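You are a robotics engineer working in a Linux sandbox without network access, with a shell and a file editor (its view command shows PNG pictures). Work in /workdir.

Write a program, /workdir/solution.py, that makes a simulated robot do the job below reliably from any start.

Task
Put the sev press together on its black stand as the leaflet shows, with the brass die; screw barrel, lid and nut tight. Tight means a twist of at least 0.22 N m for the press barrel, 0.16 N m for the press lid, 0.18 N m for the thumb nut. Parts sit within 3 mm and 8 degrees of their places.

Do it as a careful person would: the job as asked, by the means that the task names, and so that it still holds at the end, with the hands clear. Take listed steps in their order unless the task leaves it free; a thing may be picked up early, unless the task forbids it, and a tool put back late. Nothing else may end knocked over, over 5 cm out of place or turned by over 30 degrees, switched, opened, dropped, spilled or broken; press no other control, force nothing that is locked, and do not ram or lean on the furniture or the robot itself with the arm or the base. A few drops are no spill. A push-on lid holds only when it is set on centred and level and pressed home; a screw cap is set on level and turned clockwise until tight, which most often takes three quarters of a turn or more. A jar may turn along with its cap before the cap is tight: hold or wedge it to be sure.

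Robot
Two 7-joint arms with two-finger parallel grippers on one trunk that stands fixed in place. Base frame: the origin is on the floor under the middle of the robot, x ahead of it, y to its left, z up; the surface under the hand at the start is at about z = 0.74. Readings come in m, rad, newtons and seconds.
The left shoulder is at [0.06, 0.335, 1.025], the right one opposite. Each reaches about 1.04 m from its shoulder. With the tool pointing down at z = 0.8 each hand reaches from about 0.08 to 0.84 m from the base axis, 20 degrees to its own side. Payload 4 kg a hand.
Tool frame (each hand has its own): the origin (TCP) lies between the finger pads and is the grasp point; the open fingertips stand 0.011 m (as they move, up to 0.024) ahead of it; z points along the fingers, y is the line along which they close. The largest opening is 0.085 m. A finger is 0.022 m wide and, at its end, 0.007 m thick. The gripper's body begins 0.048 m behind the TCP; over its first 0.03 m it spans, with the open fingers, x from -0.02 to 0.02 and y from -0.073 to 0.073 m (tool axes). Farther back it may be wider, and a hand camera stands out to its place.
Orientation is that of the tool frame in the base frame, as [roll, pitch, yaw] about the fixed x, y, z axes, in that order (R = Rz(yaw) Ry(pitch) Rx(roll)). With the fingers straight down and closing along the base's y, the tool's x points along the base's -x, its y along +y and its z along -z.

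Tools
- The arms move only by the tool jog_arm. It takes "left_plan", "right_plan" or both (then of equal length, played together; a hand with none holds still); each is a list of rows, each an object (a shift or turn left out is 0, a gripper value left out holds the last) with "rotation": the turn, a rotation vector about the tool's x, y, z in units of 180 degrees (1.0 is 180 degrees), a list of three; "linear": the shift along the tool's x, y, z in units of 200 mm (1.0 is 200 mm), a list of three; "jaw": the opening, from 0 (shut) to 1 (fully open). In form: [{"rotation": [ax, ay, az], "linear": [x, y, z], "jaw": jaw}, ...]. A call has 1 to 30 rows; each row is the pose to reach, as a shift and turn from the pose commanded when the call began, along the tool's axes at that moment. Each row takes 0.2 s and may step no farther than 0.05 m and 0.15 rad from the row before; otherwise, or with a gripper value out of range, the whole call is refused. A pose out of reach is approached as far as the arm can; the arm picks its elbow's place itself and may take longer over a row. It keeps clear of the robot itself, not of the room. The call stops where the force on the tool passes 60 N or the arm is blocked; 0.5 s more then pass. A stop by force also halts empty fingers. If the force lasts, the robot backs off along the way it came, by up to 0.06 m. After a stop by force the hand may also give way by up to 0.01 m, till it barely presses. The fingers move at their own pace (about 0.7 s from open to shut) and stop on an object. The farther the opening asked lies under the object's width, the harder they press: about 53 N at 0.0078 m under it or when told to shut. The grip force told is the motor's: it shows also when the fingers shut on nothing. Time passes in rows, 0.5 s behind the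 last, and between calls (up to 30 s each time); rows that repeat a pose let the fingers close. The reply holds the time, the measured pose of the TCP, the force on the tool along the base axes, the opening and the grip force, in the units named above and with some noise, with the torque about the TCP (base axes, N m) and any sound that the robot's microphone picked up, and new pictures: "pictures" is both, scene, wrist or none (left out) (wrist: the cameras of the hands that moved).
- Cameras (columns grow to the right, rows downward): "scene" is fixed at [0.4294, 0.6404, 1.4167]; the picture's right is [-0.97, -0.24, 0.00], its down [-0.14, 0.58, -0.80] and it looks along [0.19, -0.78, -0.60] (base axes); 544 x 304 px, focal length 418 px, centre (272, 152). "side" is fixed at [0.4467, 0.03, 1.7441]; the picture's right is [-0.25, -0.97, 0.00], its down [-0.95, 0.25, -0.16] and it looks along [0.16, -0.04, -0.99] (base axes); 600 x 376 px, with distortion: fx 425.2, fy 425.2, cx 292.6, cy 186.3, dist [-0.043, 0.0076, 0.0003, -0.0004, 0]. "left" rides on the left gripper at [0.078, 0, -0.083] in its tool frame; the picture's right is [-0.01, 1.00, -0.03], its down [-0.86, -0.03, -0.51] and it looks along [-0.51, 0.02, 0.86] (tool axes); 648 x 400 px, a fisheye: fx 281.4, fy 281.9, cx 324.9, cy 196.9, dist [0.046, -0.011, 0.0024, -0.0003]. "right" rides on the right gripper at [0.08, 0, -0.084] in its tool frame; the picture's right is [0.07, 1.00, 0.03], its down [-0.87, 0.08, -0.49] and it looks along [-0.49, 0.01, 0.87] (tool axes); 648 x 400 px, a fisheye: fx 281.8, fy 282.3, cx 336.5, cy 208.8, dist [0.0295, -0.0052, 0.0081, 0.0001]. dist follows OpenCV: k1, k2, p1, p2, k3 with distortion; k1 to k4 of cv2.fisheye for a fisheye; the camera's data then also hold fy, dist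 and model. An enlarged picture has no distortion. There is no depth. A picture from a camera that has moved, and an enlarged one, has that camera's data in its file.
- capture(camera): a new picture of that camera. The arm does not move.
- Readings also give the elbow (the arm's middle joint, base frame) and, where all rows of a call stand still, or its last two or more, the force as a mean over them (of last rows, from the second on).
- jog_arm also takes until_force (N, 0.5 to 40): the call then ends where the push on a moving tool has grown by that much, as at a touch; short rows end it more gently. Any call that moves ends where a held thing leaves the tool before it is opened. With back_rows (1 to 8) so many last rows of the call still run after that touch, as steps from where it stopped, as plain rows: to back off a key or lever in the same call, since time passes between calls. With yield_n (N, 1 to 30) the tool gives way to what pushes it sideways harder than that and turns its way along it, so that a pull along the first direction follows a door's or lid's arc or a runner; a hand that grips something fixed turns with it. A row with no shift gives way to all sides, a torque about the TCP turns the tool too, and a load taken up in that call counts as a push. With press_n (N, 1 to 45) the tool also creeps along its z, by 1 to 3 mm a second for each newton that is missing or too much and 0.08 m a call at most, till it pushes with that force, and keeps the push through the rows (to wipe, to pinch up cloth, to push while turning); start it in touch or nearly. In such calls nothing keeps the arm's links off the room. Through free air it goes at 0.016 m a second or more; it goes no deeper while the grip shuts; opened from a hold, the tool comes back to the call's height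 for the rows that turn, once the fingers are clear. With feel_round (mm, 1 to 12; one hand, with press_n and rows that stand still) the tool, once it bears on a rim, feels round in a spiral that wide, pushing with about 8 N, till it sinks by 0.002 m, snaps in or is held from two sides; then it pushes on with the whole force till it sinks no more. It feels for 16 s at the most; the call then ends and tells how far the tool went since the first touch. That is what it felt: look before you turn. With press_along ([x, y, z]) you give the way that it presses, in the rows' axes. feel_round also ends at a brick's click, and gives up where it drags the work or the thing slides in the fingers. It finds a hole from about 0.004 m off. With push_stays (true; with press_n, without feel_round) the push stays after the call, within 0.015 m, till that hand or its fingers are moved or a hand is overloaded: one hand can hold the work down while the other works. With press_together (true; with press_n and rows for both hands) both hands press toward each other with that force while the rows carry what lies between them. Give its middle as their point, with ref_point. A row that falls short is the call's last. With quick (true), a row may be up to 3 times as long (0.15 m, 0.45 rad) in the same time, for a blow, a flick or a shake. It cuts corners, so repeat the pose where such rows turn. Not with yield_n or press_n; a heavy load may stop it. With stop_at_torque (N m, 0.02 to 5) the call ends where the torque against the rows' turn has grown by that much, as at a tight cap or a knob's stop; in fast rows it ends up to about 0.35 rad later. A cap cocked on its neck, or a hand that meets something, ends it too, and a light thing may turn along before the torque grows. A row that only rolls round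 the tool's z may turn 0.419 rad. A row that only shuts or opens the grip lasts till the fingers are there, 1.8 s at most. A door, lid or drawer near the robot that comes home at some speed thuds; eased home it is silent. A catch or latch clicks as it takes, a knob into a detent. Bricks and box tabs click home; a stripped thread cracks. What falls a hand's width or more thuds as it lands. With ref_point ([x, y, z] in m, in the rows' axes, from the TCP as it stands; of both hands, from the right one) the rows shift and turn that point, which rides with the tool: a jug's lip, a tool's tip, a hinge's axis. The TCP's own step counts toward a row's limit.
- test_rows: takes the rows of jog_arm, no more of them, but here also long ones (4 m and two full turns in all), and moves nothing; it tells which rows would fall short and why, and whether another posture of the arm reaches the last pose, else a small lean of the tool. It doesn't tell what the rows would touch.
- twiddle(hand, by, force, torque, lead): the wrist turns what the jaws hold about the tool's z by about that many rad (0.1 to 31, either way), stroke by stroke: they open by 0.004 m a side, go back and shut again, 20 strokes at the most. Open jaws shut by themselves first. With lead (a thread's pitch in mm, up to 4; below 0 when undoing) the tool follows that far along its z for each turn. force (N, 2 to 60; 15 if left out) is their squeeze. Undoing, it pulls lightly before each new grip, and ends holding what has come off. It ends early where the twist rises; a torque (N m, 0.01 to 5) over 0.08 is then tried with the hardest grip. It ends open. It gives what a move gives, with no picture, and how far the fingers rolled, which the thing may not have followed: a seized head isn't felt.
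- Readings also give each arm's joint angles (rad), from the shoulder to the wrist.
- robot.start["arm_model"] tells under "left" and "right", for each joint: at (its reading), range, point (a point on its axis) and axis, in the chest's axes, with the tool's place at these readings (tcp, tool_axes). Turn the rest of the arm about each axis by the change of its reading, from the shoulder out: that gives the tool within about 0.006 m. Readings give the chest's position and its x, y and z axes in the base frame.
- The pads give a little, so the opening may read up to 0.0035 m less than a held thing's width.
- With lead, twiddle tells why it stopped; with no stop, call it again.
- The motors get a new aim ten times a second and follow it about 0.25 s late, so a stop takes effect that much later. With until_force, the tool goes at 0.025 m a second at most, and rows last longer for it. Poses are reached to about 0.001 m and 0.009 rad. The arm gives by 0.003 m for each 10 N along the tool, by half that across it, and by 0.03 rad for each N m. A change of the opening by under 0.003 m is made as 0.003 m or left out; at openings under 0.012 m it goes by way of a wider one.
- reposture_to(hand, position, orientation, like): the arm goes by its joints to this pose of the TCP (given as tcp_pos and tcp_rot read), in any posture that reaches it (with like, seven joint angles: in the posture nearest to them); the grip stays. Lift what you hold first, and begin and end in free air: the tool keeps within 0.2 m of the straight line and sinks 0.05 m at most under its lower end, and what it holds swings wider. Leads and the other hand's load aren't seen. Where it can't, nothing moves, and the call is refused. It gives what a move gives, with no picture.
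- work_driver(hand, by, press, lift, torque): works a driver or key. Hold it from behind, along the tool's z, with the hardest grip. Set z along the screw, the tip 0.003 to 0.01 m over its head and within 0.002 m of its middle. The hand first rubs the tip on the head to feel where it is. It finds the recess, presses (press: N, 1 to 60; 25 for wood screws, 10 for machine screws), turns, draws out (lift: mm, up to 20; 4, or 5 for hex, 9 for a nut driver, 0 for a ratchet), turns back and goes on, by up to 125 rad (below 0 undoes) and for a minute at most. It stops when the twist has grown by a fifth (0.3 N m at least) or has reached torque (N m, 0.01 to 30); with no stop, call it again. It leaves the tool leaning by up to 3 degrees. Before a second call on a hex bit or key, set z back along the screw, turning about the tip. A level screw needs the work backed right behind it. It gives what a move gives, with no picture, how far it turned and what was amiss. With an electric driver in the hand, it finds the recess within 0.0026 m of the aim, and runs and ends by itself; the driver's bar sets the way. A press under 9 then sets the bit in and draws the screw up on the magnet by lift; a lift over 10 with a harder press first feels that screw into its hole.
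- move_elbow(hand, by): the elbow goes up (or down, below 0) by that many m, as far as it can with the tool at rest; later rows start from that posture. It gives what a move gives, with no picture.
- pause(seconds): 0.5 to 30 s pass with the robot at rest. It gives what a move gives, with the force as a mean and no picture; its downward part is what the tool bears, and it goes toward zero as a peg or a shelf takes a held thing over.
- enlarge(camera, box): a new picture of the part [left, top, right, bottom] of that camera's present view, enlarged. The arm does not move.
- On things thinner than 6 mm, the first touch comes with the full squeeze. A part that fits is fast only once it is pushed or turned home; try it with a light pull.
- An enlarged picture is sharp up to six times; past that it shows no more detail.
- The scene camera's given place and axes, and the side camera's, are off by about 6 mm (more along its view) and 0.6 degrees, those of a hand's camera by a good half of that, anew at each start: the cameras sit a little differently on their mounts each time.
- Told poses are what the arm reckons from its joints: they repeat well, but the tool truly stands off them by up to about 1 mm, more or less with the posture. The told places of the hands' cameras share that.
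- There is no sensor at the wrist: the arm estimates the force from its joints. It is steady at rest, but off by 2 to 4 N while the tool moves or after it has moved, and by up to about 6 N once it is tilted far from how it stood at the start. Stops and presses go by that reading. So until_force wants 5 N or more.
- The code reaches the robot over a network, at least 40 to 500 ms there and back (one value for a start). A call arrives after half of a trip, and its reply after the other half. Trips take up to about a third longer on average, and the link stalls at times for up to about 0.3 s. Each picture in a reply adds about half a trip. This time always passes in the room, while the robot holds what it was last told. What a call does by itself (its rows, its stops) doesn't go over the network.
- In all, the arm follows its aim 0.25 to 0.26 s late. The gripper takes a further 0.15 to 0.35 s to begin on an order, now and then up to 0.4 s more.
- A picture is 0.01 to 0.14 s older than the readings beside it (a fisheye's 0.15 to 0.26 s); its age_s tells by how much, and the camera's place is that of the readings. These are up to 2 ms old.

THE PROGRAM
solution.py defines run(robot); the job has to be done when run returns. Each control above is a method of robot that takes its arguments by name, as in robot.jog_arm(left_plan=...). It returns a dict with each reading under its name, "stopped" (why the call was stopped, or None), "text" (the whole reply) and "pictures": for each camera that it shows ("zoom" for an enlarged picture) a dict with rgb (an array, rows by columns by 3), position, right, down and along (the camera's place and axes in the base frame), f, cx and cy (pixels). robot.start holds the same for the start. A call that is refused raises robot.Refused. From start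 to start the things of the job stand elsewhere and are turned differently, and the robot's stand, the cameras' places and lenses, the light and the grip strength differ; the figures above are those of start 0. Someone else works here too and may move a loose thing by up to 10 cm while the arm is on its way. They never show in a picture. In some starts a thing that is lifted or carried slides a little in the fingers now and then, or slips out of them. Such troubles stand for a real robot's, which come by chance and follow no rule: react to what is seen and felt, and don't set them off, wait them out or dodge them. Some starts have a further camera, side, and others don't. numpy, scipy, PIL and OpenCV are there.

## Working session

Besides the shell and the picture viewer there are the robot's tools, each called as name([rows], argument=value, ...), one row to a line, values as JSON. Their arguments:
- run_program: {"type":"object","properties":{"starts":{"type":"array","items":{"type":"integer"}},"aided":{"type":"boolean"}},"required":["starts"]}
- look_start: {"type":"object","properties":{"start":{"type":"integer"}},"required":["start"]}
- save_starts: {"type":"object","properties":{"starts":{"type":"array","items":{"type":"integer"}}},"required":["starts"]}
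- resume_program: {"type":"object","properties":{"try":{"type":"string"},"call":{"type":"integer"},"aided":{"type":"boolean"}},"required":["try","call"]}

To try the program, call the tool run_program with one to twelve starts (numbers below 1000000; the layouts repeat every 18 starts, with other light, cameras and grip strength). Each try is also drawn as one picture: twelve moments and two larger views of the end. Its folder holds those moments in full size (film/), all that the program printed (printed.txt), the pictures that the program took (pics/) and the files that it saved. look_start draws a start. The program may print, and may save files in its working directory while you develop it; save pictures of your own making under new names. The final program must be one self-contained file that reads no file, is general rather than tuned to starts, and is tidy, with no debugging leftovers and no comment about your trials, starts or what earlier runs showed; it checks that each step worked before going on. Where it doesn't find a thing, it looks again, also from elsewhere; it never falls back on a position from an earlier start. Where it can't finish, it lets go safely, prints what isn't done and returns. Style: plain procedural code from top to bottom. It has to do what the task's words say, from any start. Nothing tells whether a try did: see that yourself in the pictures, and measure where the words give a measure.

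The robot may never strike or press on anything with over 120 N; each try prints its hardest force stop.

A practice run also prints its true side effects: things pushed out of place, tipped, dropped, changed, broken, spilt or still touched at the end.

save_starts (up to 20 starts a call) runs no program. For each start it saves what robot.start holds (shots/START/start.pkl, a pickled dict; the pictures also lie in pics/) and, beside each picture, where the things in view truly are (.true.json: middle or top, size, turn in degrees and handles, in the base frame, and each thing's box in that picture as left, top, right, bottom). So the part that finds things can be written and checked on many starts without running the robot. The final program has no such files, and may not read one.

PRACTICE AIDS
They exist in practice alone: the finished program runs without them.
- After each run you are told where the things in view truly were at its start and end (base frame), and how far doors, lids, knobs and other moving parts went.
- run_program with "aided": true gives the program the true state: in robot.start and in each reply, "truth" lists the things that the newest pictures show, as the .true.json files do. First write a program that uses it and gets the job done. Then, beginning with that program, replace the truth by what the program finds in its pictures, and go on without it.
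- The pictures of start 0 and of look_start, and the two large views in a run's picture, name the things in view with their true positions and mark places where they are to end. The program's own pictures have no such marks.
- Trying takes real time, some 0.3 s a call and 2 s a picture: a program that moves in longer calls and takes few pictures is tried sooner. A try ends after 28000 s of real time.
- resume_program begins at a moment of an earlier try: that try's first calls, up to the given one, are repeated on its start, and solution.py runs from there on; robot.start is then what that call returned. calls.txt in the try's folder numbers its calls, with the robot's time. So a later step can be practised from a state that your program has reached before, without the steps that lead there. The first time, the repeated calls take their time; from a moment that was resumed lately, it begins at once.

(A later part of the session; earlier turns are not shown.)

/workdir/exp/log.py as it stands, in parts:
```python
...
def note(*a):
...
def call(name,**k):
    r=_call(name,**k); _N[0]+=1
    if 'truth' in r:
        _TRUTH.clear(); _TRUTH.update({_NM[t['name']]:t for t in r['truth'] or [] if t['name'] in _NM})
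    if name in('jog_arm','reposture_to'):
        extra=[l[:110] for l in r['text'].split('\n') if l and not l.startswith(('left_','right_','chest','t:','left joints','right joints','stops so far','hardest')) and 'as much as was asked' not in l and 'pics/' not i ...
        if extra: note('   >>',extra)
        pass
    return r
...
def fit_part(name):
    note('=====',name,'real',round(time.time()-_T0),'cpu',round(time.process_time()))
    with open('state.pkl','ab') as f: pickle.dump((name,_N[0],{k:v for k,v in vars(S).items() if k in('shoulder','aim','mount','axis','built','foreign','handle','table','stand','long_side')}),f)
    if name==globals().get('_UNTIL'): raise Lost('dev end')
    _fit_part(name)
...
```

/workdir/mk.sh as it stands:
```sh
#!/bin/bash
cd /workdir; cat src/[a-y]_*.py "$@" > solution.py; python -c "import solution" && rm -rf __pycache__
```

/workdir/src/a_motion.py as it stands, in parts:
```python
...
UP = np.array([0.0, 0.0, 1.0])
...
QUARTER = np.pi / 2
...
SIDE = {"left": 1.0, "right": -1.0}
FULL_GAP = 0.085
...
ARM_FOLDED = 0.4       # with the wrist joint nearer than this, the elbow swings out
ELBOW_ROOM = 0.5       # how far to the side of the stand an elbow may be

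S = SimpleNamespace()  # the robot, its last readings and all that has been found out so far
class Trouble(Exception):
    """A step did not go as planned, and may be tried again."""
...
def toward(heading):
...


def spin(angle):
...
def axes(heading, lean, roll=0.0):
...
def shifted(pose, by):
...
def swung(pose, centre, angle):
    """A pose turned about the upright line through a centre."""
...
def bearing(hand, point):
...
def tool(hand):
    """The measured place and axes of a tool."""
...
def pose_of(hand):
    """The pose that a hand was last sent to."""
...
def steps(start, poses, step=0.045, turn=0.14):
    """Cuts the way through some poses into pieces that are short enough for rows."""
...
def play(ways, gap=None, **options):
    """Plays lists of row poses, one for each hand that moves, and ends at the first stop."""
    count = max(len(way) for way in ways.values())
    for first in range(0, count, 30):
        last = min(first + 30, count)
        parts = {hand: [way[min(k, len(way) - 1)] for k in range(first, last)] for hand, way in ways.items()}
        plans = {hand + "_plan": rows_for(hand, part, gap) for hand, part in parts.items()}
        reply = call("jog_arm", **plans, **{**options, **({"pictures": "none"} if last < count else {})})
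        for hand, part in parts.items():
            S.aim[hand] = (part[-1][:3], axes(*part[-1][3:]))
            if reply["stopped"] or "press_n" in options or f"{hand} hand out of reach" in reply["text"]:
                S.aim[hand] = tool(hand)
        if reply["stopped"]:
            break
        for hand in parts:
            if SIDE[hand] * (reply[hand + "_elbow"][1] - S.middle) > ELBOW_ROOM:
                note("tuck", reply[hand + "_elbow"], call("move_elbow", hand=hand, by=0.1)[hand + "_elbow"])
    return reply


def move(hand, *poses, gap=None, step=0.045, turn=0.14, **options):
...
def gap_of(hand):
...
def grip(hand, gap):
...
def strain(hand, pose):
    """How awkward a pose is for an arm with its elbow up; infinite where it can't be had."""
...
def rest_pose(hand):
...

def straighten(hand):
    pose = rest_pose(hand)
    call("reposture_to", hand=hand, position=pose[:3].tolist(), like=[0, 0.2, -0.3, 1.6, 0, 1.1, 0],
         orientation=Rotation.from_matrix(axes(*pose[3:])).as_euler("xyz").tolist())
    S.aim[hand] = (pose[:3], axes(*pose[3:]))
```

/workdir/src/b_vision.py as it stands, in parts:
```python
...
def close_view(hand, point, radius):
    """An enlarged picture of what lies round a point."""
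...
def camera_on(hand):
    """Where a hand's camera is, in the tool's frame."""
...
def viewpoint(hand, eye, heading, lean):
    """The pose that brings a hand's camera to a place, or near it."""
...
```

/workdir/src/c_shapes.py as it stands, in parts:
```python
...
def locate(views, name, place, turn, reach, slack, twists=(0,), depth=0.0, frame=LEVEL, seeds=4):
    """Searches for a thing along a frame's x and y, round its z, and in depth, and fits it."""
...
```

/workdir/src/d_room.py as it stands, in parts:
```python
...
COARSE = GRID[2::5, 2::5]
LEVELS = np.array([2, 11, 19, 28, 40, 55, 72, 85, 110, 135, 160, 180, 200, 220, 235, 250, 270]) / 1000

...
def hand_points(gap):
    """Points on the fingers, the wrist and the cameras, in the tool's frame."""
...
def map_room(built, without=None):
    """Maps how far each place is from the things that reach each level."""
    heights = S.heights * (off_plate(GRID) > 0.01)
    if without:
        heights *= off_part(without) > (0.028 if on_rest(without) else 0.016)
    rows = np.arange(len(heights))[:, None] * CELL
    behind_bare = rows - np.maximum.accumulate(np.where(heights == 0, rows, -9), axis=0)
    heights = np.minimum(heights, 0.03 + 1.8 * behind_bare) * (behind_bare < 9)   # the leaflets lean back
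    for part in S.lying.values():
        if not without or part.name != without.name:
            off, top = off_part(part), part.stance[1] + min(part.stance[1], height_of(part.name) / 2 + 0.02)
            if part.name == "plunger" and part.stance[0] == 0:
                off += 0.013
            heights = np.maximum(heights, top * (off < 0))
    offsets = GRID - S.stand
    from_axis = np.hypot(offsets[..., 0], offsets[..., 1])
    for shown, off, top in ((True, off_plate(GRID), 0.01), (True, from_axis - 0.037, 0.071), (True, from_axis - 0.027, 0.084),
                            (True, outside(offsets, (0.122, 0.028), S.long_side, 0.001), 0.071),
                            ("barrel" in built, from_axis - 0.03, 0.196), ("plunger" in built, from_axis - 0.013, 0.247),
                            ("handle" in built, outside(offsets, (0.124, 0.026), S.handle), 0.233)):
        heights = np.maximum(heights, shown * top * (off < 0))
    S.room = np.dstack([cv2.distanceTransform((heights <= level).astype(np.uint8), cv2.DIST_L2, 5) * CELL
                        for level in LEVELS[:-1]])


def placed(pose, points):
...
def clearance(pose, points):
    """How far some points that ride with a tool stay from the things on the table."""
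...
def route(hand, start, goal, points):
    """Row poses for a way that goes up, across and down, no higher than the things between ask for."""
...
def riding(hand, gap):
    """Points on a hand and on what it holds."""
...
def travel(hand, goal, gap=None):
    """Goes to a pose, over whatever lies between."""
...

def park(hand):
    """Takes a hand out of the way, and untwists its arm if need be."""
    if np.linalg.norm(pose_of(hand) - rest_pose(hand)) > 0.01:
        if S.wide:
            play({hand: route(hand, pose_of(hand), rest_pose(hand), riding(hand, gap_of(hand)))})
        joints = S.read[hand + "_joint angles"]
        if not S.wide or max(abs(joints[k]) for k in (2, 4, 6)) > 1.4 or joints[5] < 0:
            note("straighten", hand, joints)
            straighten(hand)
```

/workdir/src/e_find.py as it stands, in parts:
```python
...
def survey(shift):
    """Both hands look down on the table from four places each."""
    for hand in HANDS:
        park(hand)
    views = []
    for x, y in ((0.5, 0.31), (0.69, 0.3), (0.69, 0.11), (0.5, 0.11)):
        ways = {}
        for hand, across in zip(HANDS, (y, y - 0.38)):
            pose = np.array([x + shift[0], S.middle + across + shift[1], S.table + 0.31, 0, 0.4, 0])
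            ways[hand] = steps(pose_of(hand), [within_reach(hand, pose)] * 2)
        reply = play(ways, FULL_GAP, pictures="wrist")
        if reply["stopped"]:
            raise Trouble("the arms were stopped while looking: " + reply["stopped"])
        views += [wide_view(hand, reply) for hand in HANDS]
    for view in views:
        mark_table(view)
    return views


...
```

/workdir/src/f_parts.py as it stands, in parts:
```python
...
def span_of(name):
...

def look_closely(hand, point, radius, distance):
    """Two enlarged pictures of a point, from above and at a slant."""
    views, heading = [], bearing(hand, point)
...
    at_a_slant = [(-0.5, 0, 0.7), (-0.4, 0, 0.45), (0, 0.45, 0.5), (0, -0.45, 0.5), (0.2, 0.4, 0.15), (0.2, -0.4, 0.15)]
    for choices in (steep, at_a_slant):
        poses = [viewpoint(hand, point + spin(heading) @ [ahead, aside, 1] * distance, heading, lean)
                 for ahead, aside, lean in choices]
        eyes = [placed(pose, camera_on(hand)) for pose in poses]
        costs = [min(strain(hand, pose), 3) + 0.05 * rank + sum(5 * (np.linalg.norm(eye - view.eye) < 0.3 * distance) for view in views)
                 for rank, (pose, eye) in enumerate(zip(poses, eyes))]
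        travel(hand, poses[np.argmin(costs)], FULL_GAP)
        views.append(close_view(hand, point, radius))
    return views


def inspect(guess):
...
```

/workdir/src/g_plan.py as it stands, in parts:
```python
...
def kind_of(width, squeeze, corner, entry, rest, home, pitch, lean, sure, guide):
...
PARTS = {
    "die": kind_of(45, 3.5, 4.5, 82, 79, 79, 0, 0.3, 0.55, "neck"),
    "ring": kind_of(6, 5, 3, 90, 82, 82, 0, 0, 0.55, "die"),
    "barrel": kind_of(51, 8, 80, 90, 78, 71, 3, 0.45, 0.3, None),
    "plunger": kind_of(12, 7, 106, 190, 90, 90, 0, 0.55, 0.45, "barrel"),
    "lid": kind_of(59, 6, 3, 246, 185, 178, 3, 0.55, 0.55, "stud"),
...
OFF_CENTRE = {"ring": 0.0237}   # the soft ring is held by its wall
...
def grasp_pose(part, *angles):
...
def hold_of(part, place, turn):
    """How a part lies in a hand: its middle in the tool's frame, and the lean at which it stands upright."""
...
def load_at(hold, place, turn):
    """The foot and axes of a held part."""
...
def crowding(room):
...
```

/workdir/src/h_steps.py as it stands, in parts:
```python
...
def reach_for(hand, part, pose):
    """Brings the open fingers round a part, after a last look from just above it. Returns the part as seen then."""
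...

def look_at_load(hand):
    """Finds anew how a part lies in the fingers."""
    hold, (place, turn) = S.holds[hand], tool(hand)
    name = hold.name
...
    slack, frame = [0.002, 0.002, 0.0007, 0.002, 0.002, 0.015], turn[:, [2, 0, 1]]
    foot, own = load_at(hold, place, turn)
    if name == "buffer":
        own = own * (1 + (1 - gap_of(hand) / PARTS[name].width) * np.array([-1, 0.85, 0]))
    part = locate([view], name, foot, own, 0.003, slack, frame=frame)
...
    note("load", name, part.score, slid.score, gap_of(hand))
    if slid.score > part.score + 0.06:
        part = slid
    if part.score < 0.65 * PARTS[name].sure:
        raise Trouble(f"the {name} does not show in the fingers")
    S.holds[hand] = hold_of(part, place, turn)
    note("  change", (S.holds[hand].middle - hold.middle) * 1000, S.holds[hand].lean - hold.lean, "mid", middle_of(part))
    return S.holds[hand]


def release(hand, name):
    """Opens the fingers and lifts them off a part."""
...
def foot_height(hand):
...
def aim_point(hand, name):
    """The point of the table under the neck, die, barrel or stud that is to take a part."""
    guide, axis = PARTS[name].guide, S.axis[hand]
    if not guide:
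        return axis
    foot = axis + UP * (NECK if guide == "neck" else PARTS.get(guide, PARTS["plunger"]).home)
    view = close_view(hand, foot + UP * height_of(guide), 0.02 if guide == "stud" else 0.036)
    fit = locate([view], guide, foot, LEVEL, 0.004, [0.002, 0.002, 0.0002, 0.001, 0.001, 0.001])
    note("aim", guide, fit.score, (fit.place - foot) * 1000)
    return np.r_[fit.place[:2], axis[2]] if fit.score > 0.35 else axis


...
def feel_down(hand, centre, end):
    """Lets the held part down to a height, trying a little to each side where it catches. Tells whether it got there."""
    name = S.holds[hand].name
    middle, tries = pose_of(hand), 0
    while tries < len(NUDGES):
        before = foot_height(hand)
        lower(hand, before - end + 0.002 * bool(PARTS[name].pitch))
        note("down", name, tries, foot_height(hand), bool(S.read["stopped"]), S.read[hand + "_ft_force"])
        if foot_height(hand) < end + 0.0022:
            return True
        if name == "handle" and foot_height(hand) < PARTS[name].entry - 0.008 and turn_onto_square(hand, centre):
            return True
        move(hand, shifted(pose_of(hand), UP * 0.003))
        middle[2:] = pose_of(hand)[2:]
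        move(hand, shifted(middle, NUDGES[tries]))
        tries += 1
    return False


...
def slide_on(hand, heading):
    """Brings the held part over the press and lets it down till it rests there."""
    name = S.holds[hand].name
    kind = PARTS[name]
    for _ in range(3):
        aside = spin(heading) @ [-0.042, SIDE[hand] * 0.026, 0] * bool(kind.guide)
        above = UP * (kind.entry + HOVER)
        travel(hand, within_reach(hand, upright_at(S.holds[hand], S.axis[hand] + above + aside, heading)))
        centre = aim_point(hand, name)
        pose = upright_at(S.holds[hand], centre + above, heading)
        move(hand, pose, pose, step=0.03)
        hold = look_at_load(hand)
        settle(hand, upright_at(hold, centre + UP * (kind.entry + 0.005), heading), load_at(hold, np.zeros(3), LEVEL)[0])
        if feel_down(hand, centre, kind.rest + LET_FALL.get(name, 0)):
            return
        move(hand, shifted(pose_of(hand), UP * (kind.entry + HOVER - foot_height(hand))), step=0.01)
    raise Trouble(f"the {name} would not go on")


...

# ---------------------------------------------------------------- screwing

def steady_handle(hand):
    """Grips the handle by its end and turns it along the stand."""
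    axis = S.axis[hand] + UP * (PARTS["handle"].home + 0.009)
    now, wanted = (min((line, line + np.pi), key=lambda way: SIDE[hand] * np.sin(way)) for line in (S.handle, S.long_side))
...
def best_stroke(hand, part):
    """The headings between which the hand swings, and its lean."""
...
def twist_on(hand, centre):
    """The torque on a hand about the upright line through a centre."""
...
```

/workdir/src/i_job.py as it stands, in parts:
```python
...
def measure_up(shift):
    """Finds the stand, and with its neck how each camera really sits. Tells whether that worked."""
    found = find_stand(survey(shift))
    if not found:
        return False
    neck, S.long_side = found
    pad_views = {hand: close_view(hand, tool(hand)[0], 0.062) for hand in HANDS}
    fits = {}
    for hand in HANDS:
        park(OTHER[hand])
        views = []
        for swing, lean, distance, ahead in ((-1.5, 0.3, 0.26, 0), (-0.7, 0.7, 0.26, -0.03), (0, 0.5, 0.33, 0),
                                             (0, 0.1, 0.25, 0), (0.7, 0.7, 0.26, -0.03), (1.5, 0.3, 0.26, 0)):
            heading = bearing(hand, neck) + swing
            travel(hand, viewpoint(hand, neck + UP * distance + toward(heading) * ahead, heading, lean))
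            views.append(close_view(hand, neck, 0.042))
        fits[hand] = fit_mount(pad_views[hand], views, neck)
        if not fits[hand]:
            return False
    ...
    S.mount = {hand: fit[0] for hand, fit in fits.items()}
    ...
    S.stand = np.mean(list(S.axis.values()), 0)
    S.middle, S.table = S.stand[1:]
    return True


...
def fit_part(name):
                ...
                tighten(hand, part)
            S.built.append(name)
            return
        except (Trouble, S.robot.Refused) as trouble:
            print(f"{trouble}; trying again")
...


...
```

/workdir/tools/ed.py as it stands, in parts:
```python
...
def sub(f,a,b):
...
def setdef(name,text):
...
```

```bash
cd /workdir && R=$(ls runs | tail -1); cut -d' ' -f3- runs/$R/log.txt | cut -c1-150
```

```text
t0 start sw 0.93 el [0.24 -0.53 1.35] [-0.8 0.7 -1.55 1.64 0.7 1.51 2.34]
t9 repost sw 0.02 el [0.1 -0.32 1.44] [0.38 0.09 -0.05 1.77 0.15 1.02 -0.49]
t14 still sw 0.02 el [0.1 -0.32 1.44] [0.38 0.09 -0.05 1.77 0.15 1.02 -0.49]
t17 out and back sw 0.02 el [0.1 -0.32 1.44] [0.38 0.09 -0.04 1.77 0.15 1.01 -0.49]
t20 out and back sw 0.02 el [0.09 -0.32 1.44] [0.39 0.09 -0.04 1.77 0.15 1.01 -0.49]
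t22 at die sw 0.01 el [0.17 -0.31 1.43] [0.24 0.27 0.02 1.74 0.08 0.84 -0.27]
t25 h+1.5 sw 0.22 el [0.24 -0.38 1.4] [-0.26 0.47 -0.39 1.48 -0.13 1.18 1.46]
t30 h-1.0 sw -0.11 el [0.21 -0.24 1.41] [0.55 0.41 0.27 1.54 0.2 1.13 -1.38]
t34 back sw 0.02 el [0.1 -0.32 1.44] [0.38 0.09 -0.04 1.77 0.15 1.02 -0.49]
t39 repost sw -0.62 el [0.06 -0.16 1.41] [1.64 0.41 1.69 1.79 -0.45 1.12 0.14]
t45 still sw -0.62 el [0.06 -0.16 1.41] [1.64 0.41 1.69 1.79 -0.45 1.12 0.14]
t47 out and back sw -0.6 el [0.06 -0.16 1.41] [1.65 0.39 1.68 1.8 -0.44 1.1 0.12]
t50 out and back sw -0.58 el [0.06 -0.17 1.41] [1.66 0.38 1.67 1.8 -0.41 1.09 0.1]
t52 at die sw -0.6 el [0.16 -0.15 1.39] [1.1 0.5 1.29 1.76 -0.61 0.99 0.36]
t55 h+1.5 sw -0.37 el [0.25 -0.25 1.39] [0.46 0.5 0.73 1.51 -0.64 1.34 1.89]
t59 h-1.0 sw -1.06 el [0.2 -0.05 1.3] [1.16 0.83 1.55 1.56 -0.65 1.31 -0.63]
t62 back sw -0.53 el [0.06 -0.18 1.42] [1.65 0.35 1.63 1.8 -0.37 1.08 0.06]
t68 repost sw 0.04 el [0.1 -0.33 1.44] [0.23 0.1 -0.21 1.76 0.17 1.02 -0.51]
t74 still sw 0.04 el [0.1 -0.33 1.44] [0.23 0.1 -0.21 1.76 0.17 1.02 -0.51]
t77 out and back sw 0.05 el [0.1 -0.33 1.44] [0.2 0.1 -0.24 1.76 0.17 1.02 -0.51]
t80 out and back sw 0.04 el [0.1 -0.33 1.44] [0.21 0.09 -0.23 1.76 0.17 1.02 -0.51]
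t82 at die sw 0.07 el [0.18 -0.32 1.43] [0.1 0.28 -0.17 1.73 0.16 0.85 -0.34]
t85 h+1.5 sw 0.35 el [0.25 -0.41 1.39] [-0.4 0.52 -0.63 1.47 0.01 1.17 1.34]
t90 h-1.0 sw -0.02 el [0.22 -0.27 1.41] [0.43 0.41 0.09 1.54 0.28 1.14 -1.46]
t93 back sw 0.04 el [0.1 -0.33 1.44] [0.23 0.09 -0.22 1.76 0.18 1.02 -0.51]
t93 end real 51 cpu 1
```

```bash
cd /workdir && grep -h -B2 -A4 "SHORT" runs/027_start3/log.txt | cut -c1-220; for s in 3 17; do grep -A70 "===== ring" runs/027_start$s/log.txt | grep -v "guess\|settle\|twists \[\]\|tuck" | cut -c1-130; done
```

```text
c6 v7 t24 stand [0.6638 -0.0012 0.8142] 0.9368 0.7692
c20 v14 t50    >> ['left hand out of reach, approached as far as the arm can: row 5 (row 5: the arm would meet the other arm; shor']
c20 v14 t50 SHORT [3.82 11.49 -5.52] 0.3593 [0.6217 -0.0322 0.9743 0.9928 0.3 0] 0.7216 [0.398, 1.038, -1.115, 0.991, 1.407, 1.644, -1.777]
c21 v15 t50 mount scores [0.9483 0.9907 0.9879 0.9526 0.9597 0.9918 0.9931]
c21 v15 t50 mount scores [0.9496 0.9904 0.9879 0.9532 0.9603 0.9918 0.9932]
c21 v15 t50 mount left [3.07 1.45 -3.35 1.31 11.41 2.72] [0.667 0.0039 0.8182]
c23 v15 t58 tuck [0.1827, 0.6342, 1.2878] [0.096, 0.5411, 1.387]
c79 v44 t200 ===== ring real 244 cpu 76
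c87 v53 t233    true ring [0.482, 0.077, 0.743] 0 -146
c89 v54 t235 inspect ring [0.9438] 0 [0.4825 0.0762 0.7425] 0.0001
c89 v54 t235 plan ring True left 0.4287 [0.4987 0.0935 0.7653 -0.7484 -0 0] [0.6556 0.0247 0.886 0.5015 -0 0] 0.0264
c93 v55 t241 last look ring 0.893 [-1.57 1.02 -0.12]
c99 v55 t248 grip ring 0.006 22.5
c101 v56 t251    true ring [0.618, 0.007, 0.864] 0 -75
c101 v56 t251 aim die 0.6739 [-0.1 -1.24 0.24]
c103 v57 t252    true ring [0.668, 0.004, 0.864] 0 -75
c103 v57 t252 load ring 0.8221 0.7291 0.006
c103 v57 t252   change [-1.147 0.2455 -0.1232] 0.0157 mid [0.6661 0.0021 0.8635]
c108 v57 t259 down ring 0 0.0876 False [-1.6, 1.5, 3.0]
c112 v58 t265    true ring [0.667, 0.005, 0.825] 0 -75
c114 v59 t267 on press ring 0.8648 [-0.06 -0.18 82.26] 0.0356 0
c114 v59 t267 ===== barrel real 313 cpu 95
c122 v68 t304    true barrel [0.696, 0.165, 0.768] 93 129
c124 v69 t307 inspect barrel [0.5122 0.0519] 1.625 [0.6971 0.1647 0.7682] 2.26
c124 v69 t307 plan barrel True left 1.206 [0.68 0.19 0.77 2.26 -0.8 0] [0.67 0.01 0.94 -1.5 0.83 0] 0.0204
c128 v70 t314 last look barrel 0.7897 [0.36 -1.37 0.29]
c131 v70 t319 grip barrel 0.0508 23.4
c135 v71 t328    true barrel [0.667, 0.004, 0.92] 0 94
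c135 v71 t328 load barrel 0.9135 0.9139 0.0508
c135 v71 t328   change [-0.0203 0.2817 -0.2209] -0.0025 mid [0.6669 0.0044 0.9189]
c140 v71 t336 down barrel 0 0.0777 False [-0.5, 4.2, 1.4]
c144 v72 t342    true barrel [0.667, 0.005, 0.877] 0 94
c146 v73 t344 on press barrel 0.9052 [0.13 -0.14 78.52] 0.0081 -0.0001
c146 v73 t344 stroke [-2.26 0.5 -1.5 0.5]
c148 v74 t348 last look barrel 0.892 [-0.7695 -0.0615 -0.5181]
c156 v74 t363 stroke 2 None -0.1193 0.0308 [2.1, 3.1, 1.6] 0.0508
c160 v74 t373    >> ['stopped in row 12 (left hand): the torque grew by the amount asked; the commanded pose is now the measured o
c160 v74 t373 stroke 3.462 stopped in row 12 (left hand): the torque grew by the amount asked; the commanded pose is now the measu
c170 v74 t382 twists [0.4192 0.417 0.4766 0.4061 0.4371 0.3939 0.4038 0.4142 0.4322 0.3827]
c174 v74 t393 stroke 5.713 None 0.0211 0.1461 [2.7, 3.7, 3.0] 0.05
c178 v74 t402 stroke 7.713 None -0.035 0.1455 [3.0, 4.2, 0.4] 0.0504
c182 v74 t414    >> ['stopped in row 15 (left hand): the torque grew by the amount asked; the commanded pose is now the measured o
c182 v74 t414 stroke 9.697 stopped in row 15 (left hand): the torque grew by the amount asked; the commanded pose is now the measu
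c184 v74 t415 tight [0.5993 0.5287]
c188 v75 t421    true barrel [0.667, 0.005, 0.872] 0 -101
c190 v76 t423 on press barrel 0.881 [-0.1 -0.49 73.2] 0.0059 0
c190 v76 t423 ===== plunger real 458 cpu 121
c191 v76 t428 end real 461 cpu 121
c98 v54 t282 ===== ring real 300 cpu 86
c106 v63 t316    true ring [0.493, 0.21, 0.74] 0 108
c108 v64 t320 inspect ring [0.9437] 0 [0.4938 0.2092 0.7399] 0.0478
c108 v64 t320 plan ring True left 0.1089 [0.5004 0.232 0.7627 -0.2831 -0 0] [0.6687 0.1544 0.8824 -0.3263 0.0007 0] 0.0301
c112 v65 t327 last look ring 0.8264 [-0.1391 0.8922 -0.1351]
c116 v65 t334 grip ring 0.0056 49.3
c118 v66 t338    true ring [0.628, 0.17, 0.859] 0 106
c118 v66 t338 aim die 0.7662 [0.6701 0.2471 0.1222]
c120 v67 t340    true ring [0.66, 0.132, 0.858] 0 106
c120 v67 t340 load ring 0.7642 0.7546 0.0056
c120 v67 t340   change [-0.7445 0.1103 1.152] 0.0041 mid [0.6595 0.1322 0.857]
c125 v67 t349 down ring 0 0.087 False [-1.0, -0.8, 0.3]
c129 v68 t354    true ring [0.662, 0.133, 0.822] 0 106
c131 v69 t357 on press ring 0.8416 [0.99 0.72 81.68] 0.015 0.0002
c131 v69 t357 ===== barrel real 372 cpu 103
c139 v78 t397    true barrel [0.798, 0.376, 0.764] 93 118
c141 v79 t400 inspect barrel [0.4638 0.0135] 1.625 [0.7981 0.3748 0.7638] 2.056
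c141 v79 t400 plan barrel True left 1.283 [0.7861 0.3975 0.769 -1.085 0.7 0] [0.66 0.14 0.94 2.07 -0.93 0] 0.0242
c145 v80 t407 last look barrel 0.3996 [0.1216 0.6618 0.1732]
c151 v80 t417 grip barrel 0.0508 40.1
c155 v81 t427    true barrel [0.66, 0.133, 0.914] 0 119
c155 v81 t427 load barrel 0.6851 0.6939 0.0508
c155 v81 t427   change [-0.91 0.03 -1.67] -0.0046 mid [0.6601 0.1329 0.916]
c160 v81 t436 down barrel 0 0.0915 True [-0.4, 0.9, -0.6]
c163 v81 t441 down barrel 1 0.08 True [-1.9, 0.7, -0.4]
c167 v82 t450    true barrel [0.661, 0.133, 0.873] 0 124
c169 v83 t453 on press barrel 0.9053 [0.12 -0.15 77.54] 0.0046 0
c169 v83 t453 stroke [-2.22 0.67 -1.33 0.5]
c171 v84 t458 last look barrel 0.8657 [-0.0834 0.2555 -0.1956]
c179 v84 t477 stroke 2 None 0.0017 0.1848 [-6.7, 2.2, 0.2] 0.0508
c183 v84 t489 stroke 4 None -0.1469 0.1532 [-5.5, 1.3, -0.1] 0.0504
c187 v84 t502 stroke 6 None 0.0768 -0.0418 [-4.8, 1.2, 1.2] 0.05
c191 v84 t514 stroke 8 None 0.087 0.0437 [-5.5, 1.2, 0.1] 0.0504
c195 v84 t526 stroke 10 None -0.0693 0.1698 [-5.9, 0.5, 0.2] 0.0504
c199 v84 t538 stroke 12 None 0.0463 0.0562 [-5.6, 1.3, 1.4] 0.0508
c203 v84 t550 stroke 14 None 0.2524 -0.0465 [-5.3, 1.0, -1.7] 0.0508
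c207 v84 t561    >> ['stopped in row 15 (left hand): the torque grew by the amount asked; the commanded pose is now the measured o
c207 v84 t561 stroke 15.77 stopped in row 15 (left hand): the torque grew by the amount asked; the commanded pose is now the measu
c210 v84 t564 tight [-0.49 0.68 1.21]
c214 v85 t570    true barrel [0.661, 0.133, 0.866] 0 -64
c216 v86 t573 on press barrel 0.8814 [0.29 -0.28 70.31] 0.0064 0
c216 v86 t573 ===== plunger real 562 cpu 126
c217 v86 t579 end real 564 cpu 126
```

```bash
cd /workdir && python - <<'EOF'
exec(open('/workdir/tools/ed.py').read())
sub('a','''        for hand in parts:
            if SIDE[hand] * (reply[hand + "_elbow"][1] - S.middle) > ELBOW_ROOM:
                note("tuck", reply[hand + "_elbow"], call("move_elbow", hand=hand, by=0.1)[hand + "_elbow"])
''','')
sub('a',"ELBOW_ROOM = 0.5       # how far to the side of the stand an elbow may be\n","")
setdef('straighten','''
def straighten(hand):
    """Brings an arm to rest by its joints, with the elbow up and a little inward."""
    pose, side = rest_pose(hand), SIDE[hand]
    call("reposture_to", hand=hand, position=pose[:3].tolist(), like=[-1.2 * side, 0.2, -1.2 * side, 1.8, 0.2 * side, 1.05, 0],
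         orientation=Rotation.from_matrix(axes(*pose[3:])).as_euler("xyz").tolist())
    S.aim[hand] = (pose[:3], axes(*pose[3:]))
''')
setdef('park','''
def park(hand):
    """Takes a hand out of the way, and untwists its arm if need be."""
    if np.linalg.norm(pose_of(hand) - rest_pose(hand)) > 0.01:
        if S.wide:
            play({hand: route(hand, pose_of(hand), rest_pose(hand), riding(hand, gap_of(hand)))})
        joints, elbow = S.read[hand + "_joint angles"], S.read[hand + "_elbow"] - S.shoulder[hand]
        elbow_out = elbow @ toward(bearing(hand, rest_pose(hand)) + SIDE[hand] * QUARTER)
        if not S.wide or not -0.15 < elbow_out < 0.02 or max(abs(joints[4]), abs(joints[6])) > 1.4 or joints[5] < 0:
            straighten(hand)
            note("straighten", hand, elbow_out, joints, S.read[hand + "_elbow"])
''')
sub('e','((0.5, 0.31), (0.69, 0.3), (0.69, 0.11), (0.5, 0.11))','((0.5, 0.31), (0.69, 0.11), (0.69, 0.3), (0.5, 0.11))')
sub('d','250, 270]) / 1000','250, 900]) / 1000')
sub('d','''    for part in S.lying.values():''','''    heights[:, ndimage.maximum_filter1d((S.heights > 0).all(0), 71)] = LEVELS[-1]   # walls, and room for the elbow
    for part in S.lying.values():''')
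sub('i','''    neck, S.long_side = found
''','''    neck, S.long_side = found
    S.middle = neck[1]
''')
sub('i',"    S.middle, S.table = S.stand[1:]\n","    S.table = S.stand[2]\n")
setdef('look_closely','''
def look_closely(hand, point, radius, distance):
    """Two enlarged pictures of a point, from above and at a slant."""
    views, points = [], hand_points(FULL_GAP)
    steep = [(0, 0, lean) for lean in (0.5, 0.3, 0.1)]
    slanted = [(-0.5, 0, 0.7), (-0.4, 0, 0.45), (0, 0.45, 0.5), (0, -0.45, 0.5), (0.2, 0.4, 0.15), (0.2, -0.4, 0.15)]
    for choices in (steep, slanted):
        poses = [viewpoint(hand, point + spin(heading) @ [ahead, aside, 1] * distance, heading, lean)
                 for heading in bearing(hand, point) + SIDE[hand] * np.array([0, 0.7]) for ahead, aside, lean in choices]
        costs = [0.05 * rank + min(strain(hand, pose), 3) + min(crowding(clearance(pose, points)), 9)
                 + sum(5 * (np.linalg.norm(placed(pose, camera_on(hand)) - view.eye) < 0.3 * distance) for view in views)
                 for rank, pose in enumerate(poses)]
        travel(hand, poses[np.argmin(costs)], FULL_GAP)
        views.append(close_view(hand, point, radius))
    return views
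''')
sub('g','kind_of(6, 5, 3, 90','kind_of(6, 3.5, 3, 90')
setdef('take','''
def see_load(hand):
    """How a part seems to lie in the fingers."""
    hold, (place, turn) = S.holds[hand], tool(hand)
    name = hold.name
    view = close_view(hand, place + turn @ hold.middle, span_of(name) / 2 + 0.02)
    slack, frame = [0.002, 0.002, 0.0007, 0.002, 0.002, 0.015], turn[:, [2, 0, 1]]
    foot, own = load_at(hold, place, turn)
    if name == "buffer":
        own = own * (1 + (1 - gap_of(hand) / PARTS[name].width) * np.array([-1, 0.85, 0]))
    part = locate([view], name, foot, own, 0.003, slack, frame=frame)
    slid = locate([view], name, foot, own, 0.014, slack, np.linspace(-0.4, 0.4, 21), frame=frame)
    note("load", name, part.score, slid.score, gap_of(hand), S.read[hand + "_grip_force"])
    if slid.score > part.score + 0.06:
        part = slid
    return hold_of(part, place, turn), part.score


def take(hand, part, pose):
    kind = PARTS[part.name]
    part = reach_for(hand, part, pose)
    gap = grip(hand, kind.width - kind.squeeze)
    if not -0.0045 < gap - kind.width < 0.003:
        raise Trouble(f"the fingers did not close on the {part.name}")
    hold = S.holds[hand] = hold_of(part, *tool(hand))
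    hold.middle[1] = OFF_CENTRE.get(part.name, 0)
    # The camera tells depth poorly, but the part's height is known as long as it hasn't been lifted.
    hold.seen, hold.score = see_load(hand)
    sight, up = hold.seen.middle - camera_on(hand), tool(hand)[1][2]
    if hold.score > kind.sure:
        note("  first", (hold.seen.middle - hold.middle) * 1000, hold.seen.lean - hold.lean)
        hold.middle = hold.seen.middle + sight * (up @ (hold.middle - hold.seen.middle)) / (up @ sight)
''')
setdef('look_at_load','''
def check_load(hand):
    """Makes sure that a part is still in the fingers, and allows for how it has slid."""
    hold = S.holds[hand]
    seen, score = see_load(hand)
    if score < 0.65 * max(hold.score, PARTS[hold.name].sure):
        raise Trouble(f"the {hold.name} does not show in the fingers")
    note("  change", (seen.middle - hold.seen.middle) * 1000, seen.lean - hold.seen.lean)
    hold.middle, hold.lean = hold.middle + seen.middle - hold.seen.middle, hold.lean + seen.lean - hold.seen.lean
    hold.seen = seen
    note("  mid", tool(hand)[0] + tool(hand)[1] @ hold.middle)
    return hold
''')
sub('h','hold = look_at_load(hand)','hold = check_load(hand)')
sub('h','if foot_height(hand) < end + 0.0022:','if foot_height(hand) < end + (0.006 if name in ("barrel", "plunger") else 0.0022):')
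sub('h','''    if not guide:
        return axis
''','''    if not guide:
        return np.r_[(axis + S.fitted.place)[:2] / 2, axis[2]]
''')
sub('i','''            S.built.append(name)
''','''            S.built.append(name)
            S.fitted = part
''')
setdef('screw','''
def resists(hand, centre):
    """Tries to turn a freshly gripped part in small steps, over which the torque reading hardly drifts."""
    twists = [twist_on(hand, centre)]
    while len(twists) < 8 and min(twists[-2:]) < twists[0] + TIGHT:
        move(hand, swung(pose_of(hand), centre, -0.018))
        twists.append(twist_on(hand, centre))
    note("twists", np.array(twists) - twists[0], S.read[hand + "_grip_force"])
    return min(twists[-2:]) > twists[0] + TIGHT


def screw(hand, part):
    """Turns a part clockwise, stroke by stroke, till it has proved tight twice running."""
    kind = PARTS[part.name]
    first, last, lean = best_stroke(hand, part)
    left = max(part.height - kind.home, 0)
    part = reach_for(hand, part, grasp_pose(part, (first + last) / 2, lean))
    lead, turned, stopped, proofs = kind.pitch / (2 * np.pi), 0.0, False, 0

    def pose_at(heading, angle):
        return shifted(grasp_pose(part, heading, lean), -UP * min(angle * lead, left + 0.001))

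    for _ in range(int(left / lead / (first - last)) + 16):
        play({hand: [pose_at(pose[3], turned) for pose in steps(pose_of(hand), [pose_at(first, turned)] * 2)]})
        overdue = turned > left / lead + 2
        if abs(grip(hand, kind.width - (0.012 if overdue else 0.006)) - kind.width) > 0.004:
            raise Trouble(f"the fingers did not close on the {part.name}")
        proofs = proofs + 1 if (stopped or overdue) and resists(hand, part.place) else 0
        if proofs == 2:
            release(hand, part.name)
            return
        if not proofs:
            way = [pose_at(heading, turned + first - heading) for heading in np.linspace(pose_of(hand)[3], last, 18)[1:]]
            stopped = play({hand: way}, stop_at_torque=0.4)["stopped"]
            note("stroke", turned + first - pose_of(hand)[3], bool(stopped), S.read[hand + "_ft_force"], gap_of(hand))
        turned += first - pose_of(hand)[3]
        grip(hand, kind.width + 0.011)
    raise Trouble(f"the {part.name} did not come tight")
''')
sub('h','''# ---------------------------------------------------------------- screwing
''','''# ---------------------------------------------------------------- screwing

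TIGHT = 0.35   # N m: what the task asks for, and a reserve for the error of the reading

''')
sub('/workdir/exp/log.py',"'long_side')","'long_side','middle','fitted')")
sub('/workdir/exp/log.py',"and 'pics/' not in l","and 'torque grew' not in l and 'pics/' not in l")
sub('/workdir/exp/log.py',"        pass\n","        if S.axis and S.middle-r['right_elbow'][1]>.52: note('   ELBOW',r['right_elbow'])\n")
EOF
./mk.sh exp/log.py
```

```text
(no output)
```

run_program(starts=[17,3,5], aided=true)

```text
start 17: the program ran to its end; ended at 1506 s after 627 calls; force stops 0; side effects: none; picture: runs/029_start17/film.png
truly, at the start (base frame, m): fine sev die middle [0.538, -0.243, 0.741], turned 110.0 degrees; sealing ring middle [0.493, 0.21, 0.74], turned 108.0 degrees; press plunger middle [0.496, -0.079, 0.814], turned -138.0 degrees; rubber buffer middle [0.382, 0.261, 0.743], turned -154.0 degrees; press handle middle [0.407, 0.11, 0.745], turned 172.0 degrees; steel washer middle [0.613, 0.007, 0.751], turned -50.0 degrees; press barrel middle [0.798, 0.376, 0.764], turned 118.0 degrees; press lid middle [0.656, 0.305, 0.745], turned -143.0 degrees; thumb nut middle [0.545, 0.03, 0.742], turned -145.0 degrees; star die middle [0.596, 0.355, 0.741], turned -101.0 degrees; ribbon die middle [0.479, 0.426, 0.741], turned -97.0 degrees; washer rest middle [0.613, 0.007, 0.743], turned -46.0 degrees; wide spacer middle [0.513, 0.553, 0.748], turned -92.0 degrees; narrow spacer middle [0.597, 0.551, 0.742], turned -100.0 degrees; knurled nut middle [0.693, 0.502, 0.741], turned -82.0 degrees; narrow spacer middle [0.671, 0.577, 0.742], turned -79.0 degrees
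truly, at the end (base frame, m): fine sev die middle [0.661, 0.133, 0.82], turned -167.0 degrees; sealing ring middle [0.661, 0.133, 0.822], turned 105.0 degrees; press plunger middle [0.662, 0.133, 0.904], turned 173.0 degrees; rubber buffer middle [0.661, 0.133, 0.938], turned 156.0 degrees; press handle middle [0.662, 0.133, 0.96], turned 94.0 degrees; steel washer middle [0.662, 0.133, 0.969], turned -68.0 degrees; press barrel middle [0.661, 0.133, 0.866], turned 66.0 degrees; press lid middle [0.661, 0.133, 0.922], turned 79.0 degrees; thumb nut middle [0.662, 0.133, 0.976], turned 134.0 degrees; ribbon die middle [0.479, 0.426, 0.741], turned -97.0 degrees; wide spacer middle [0.513, 0.553, 0.748], turned -92.0 degrees; star die middle [0.596, 0.355, 0.741], turned -101.0 degrees; narrow spacer middle [0.597, 0.551, 0.742], turned -100.0 degrees; end collar middle [0.545, 0.624, 0.74], turned -55.0 degrees; washer rest middle [0.613, 0.007, 0.743], turned -46.0 degrees; knurled nut middle [0.693, 0.502, 0.741], turned -82.0 degrees
The press is together, with barrel, lid and nut tight.

start 3: the program ran to its end; ended at 17 s after 3 calls; force stops 0; side effects: none; picture: runs/029_start3/film.png
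truly, at the start (base frame, m): fine sev die middle [0.457, -0.198, 0.744], turned -30.0 degrees; sealing ring middle [0.482, 0.077, 0.743], turned -146.0 degrees; press plunger middle [0.522, -0.288, 0.817], turned 155.0 degrees; rubber buffer middle [0.656, -0.326, 0.746], turned -65.0 degrees; press handle middle [0.656, -0.168, 0.748], turned -90.0 degrees; steel washer middle [0.662, 0.323, 0.754], turned -56.0 degrees; press barrel middle [0.696, 0.165, 0.768], turned 129.0 degrees; press lid middle [0.497, -0.095, 0.748], turned -123.0 degrees; thumb nut middle [0.468, 0.153, 0.745], turned 156.0 degrees; star die middle [0.525, 0.206, 0.744], turned -148.0 degrees; ribbon die middle [0.511, 0.288, 0.744], turned -77.0 degrees; wide spacer middle [0.537, 0.4, 0.751], turned -151.0 degrees; washer rest middle [0.662, 0.323, 0.746], turned -56.0 degrees; narrow spacer middle [0.634, 0.417, 0.745], turned -81.0 degrees; end collar middle [0.552, 0.489, 0.743], turned -82.0 degrees; knurled nut middle [0.747, 0.382, 0.744], turned -58.0 degrees
truly, at the end (base frame, m): fine sev die middle [0.457, -0.198, 0.744], turned -30.0 degrees; sealing ring middle [0.482, 0.077, 0.743], turned -146.0 degrees; press plunger middle [0.522, -0.288, 0.817], turned 155.0 degrees; rubber buffer middle [0.656, -0.326, 0.746], turned -65.0 degrees; press handle middle [0.656, -0.168, 0.748], turned -90.0 degrees; steel washer middle [0.662, 0.323, 0.754], turned -56.0 degrees; press barrel middle [0.696, 0.165, 0.768], turned 129.0 degrees; press lid middle [0.497, -0.095, 0.748], turned -123.0 degrees; thumb nut middle [0.468, 0.153, 0.745], turned 156.0 degrees; wide spacer middle [0.537, 0.4, 0.751], turned -151.0 degrees; ribbon die middle [0.511, 0.288, 0.744], turned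 -77.0 degrees; end collar middle [0.552, 0.489, 0.743], turned -82.0 degrees; narrow spacer middle [0.634, 0.417, 0.745], turned -81.0 degrees; narrow spacer middle [0.641, 0.47, 0.745], turned -97.0 degrees; star die middle [0.525, 0.206, 0.744], turned -148.0 degrees; washer rest middle [0.662, 0.323, 0.746], turned -56.0 degrees
Not done: die, ring, barrel, plunger, lid, buffer, handle, washer, nut (it found no way there; nothing moved).

start 5: the program ran to its end; ended at 1714 s after 770 calls; force stops 4, the hardest at 76 N; side effects: none; picture: runs/029_start5/film.png
truly, at the start (base frame, m): fine sev die middle [0.535, -0.074, 0.74], turned -6.0 degrees; sealing ring middle [0.588, -0.157, 0.739], turned -49.0 degrees; press plunger middle [0.622, -0.305, 0.813], turned -59.0 degrees; rubber buffer middle [0.738, 0.12, 0.742], turned -45.0 degrees; press handle middle [0.707, -0.269, 0.744], turned -58.0 degrees; steel washer middle [0.728, 0.198, 0.75], turned -68.0 degrees; press barrel middle [0.636, 0.111, 0.767], turned 115.0 degrees; press lid middle [0.551, -0.255, 0.744], turned -163.0 degrees; thumb nut middle [0.551, 0.077, 0.741], turned 59.0 degrees; star die middle [0.566, 0.193, 0.74], turned -38.0 degrees; ribbon die middle [0.55, 0.293, 0.74], turned -112.0 degrees; wide spacer middle [0.535, 0.407, 0.747], turned -102.0 degrees; washer rest middle [0.731, 0.197, 0.742], turned -67.0 degrees
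truly, at the end (base frame, m): fine sev die middle [0.695, -0.008, 0.819], turned -1.0 degrees; sealing ring middle [0.694, -0.008, 0.821], turned 17.0 degrees; press plunger middle [0.693, -0.008, 0.903], turned -56.0 degrees; rubber buffer middle [0.675, 0.025, 0.756], turned 72.0 degrees; press handle middle [0.707, -0.269, 0.744], turned -58.0 degrees; steel washer middle [0.728, 0.198, 0.75], turned -68.0 degrees; press barrel middle [0.694, -0.008, 0.865], turned 36.0 degrees; press lid middle [0.694, -0.008, 0.921], turned 28.0 degrees; thumb nut middle [0.551, 0.077, 0.741], turned 59.0 degrees; ribbon die middle [0.55, 0.293, 0.74], turned -112.0 degrees; wide spacer middle [0.535, 0.407, 0.747], turned -102.0 degrees; star die middle [0.566, 0.193, 0.74], turned -38.0 degrees; end collar middle [0.634, 0.42, 0.739], turned -88.0 degrees; narrow spacer middle [0.678, 0.381, 0.741], turned -32.0 degrees; narrow spacer middle [0.679, 0.464, 0.741], turned -102.0 degrees; washer rest middle [0.731, 0.197, 0.742], turned -67.0 degrees
the ring is no longer where it was; trying again
the right arm was stopped on its way: stopped in row 7 (right hand): the held thing left the tool; the commanded pose is now the measured one; trying again
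the buffer would not go on; trying again
the right arm was stopped on its way: stopped in row 16 (right hand): the held thing left the tool; the commanded pose is now the measured one; trying again
the left arm was stopped on its way: stopped in row 7 (left hand): the force on the tool passed its limit at 69 N (the readings are from after the stop); the commanded pose is now the measured one; trying again
the left arm was stopped on its way: stopped in row 23 (left hand): the arm was blocked (hand on something outside); the commanded pose is now the measured one; trying again
there is no way to take the buffer; trying again
the left arm was stopped on its way: stopped in row 6 (left hand): the force on the tool passed its limit at 75 N (the readings are from after the stop); the commanded pose is now the measured one; trying again
the left arm was stopped on its way: stopped in row 14 (left hand): the arm was blocked (hand on something outside); the commanded pose is now the measured one; trying again
there is no way to take the buffer; trying again
Not done: buffer, handle, washer, nut (the buffer could not be fitted).
```

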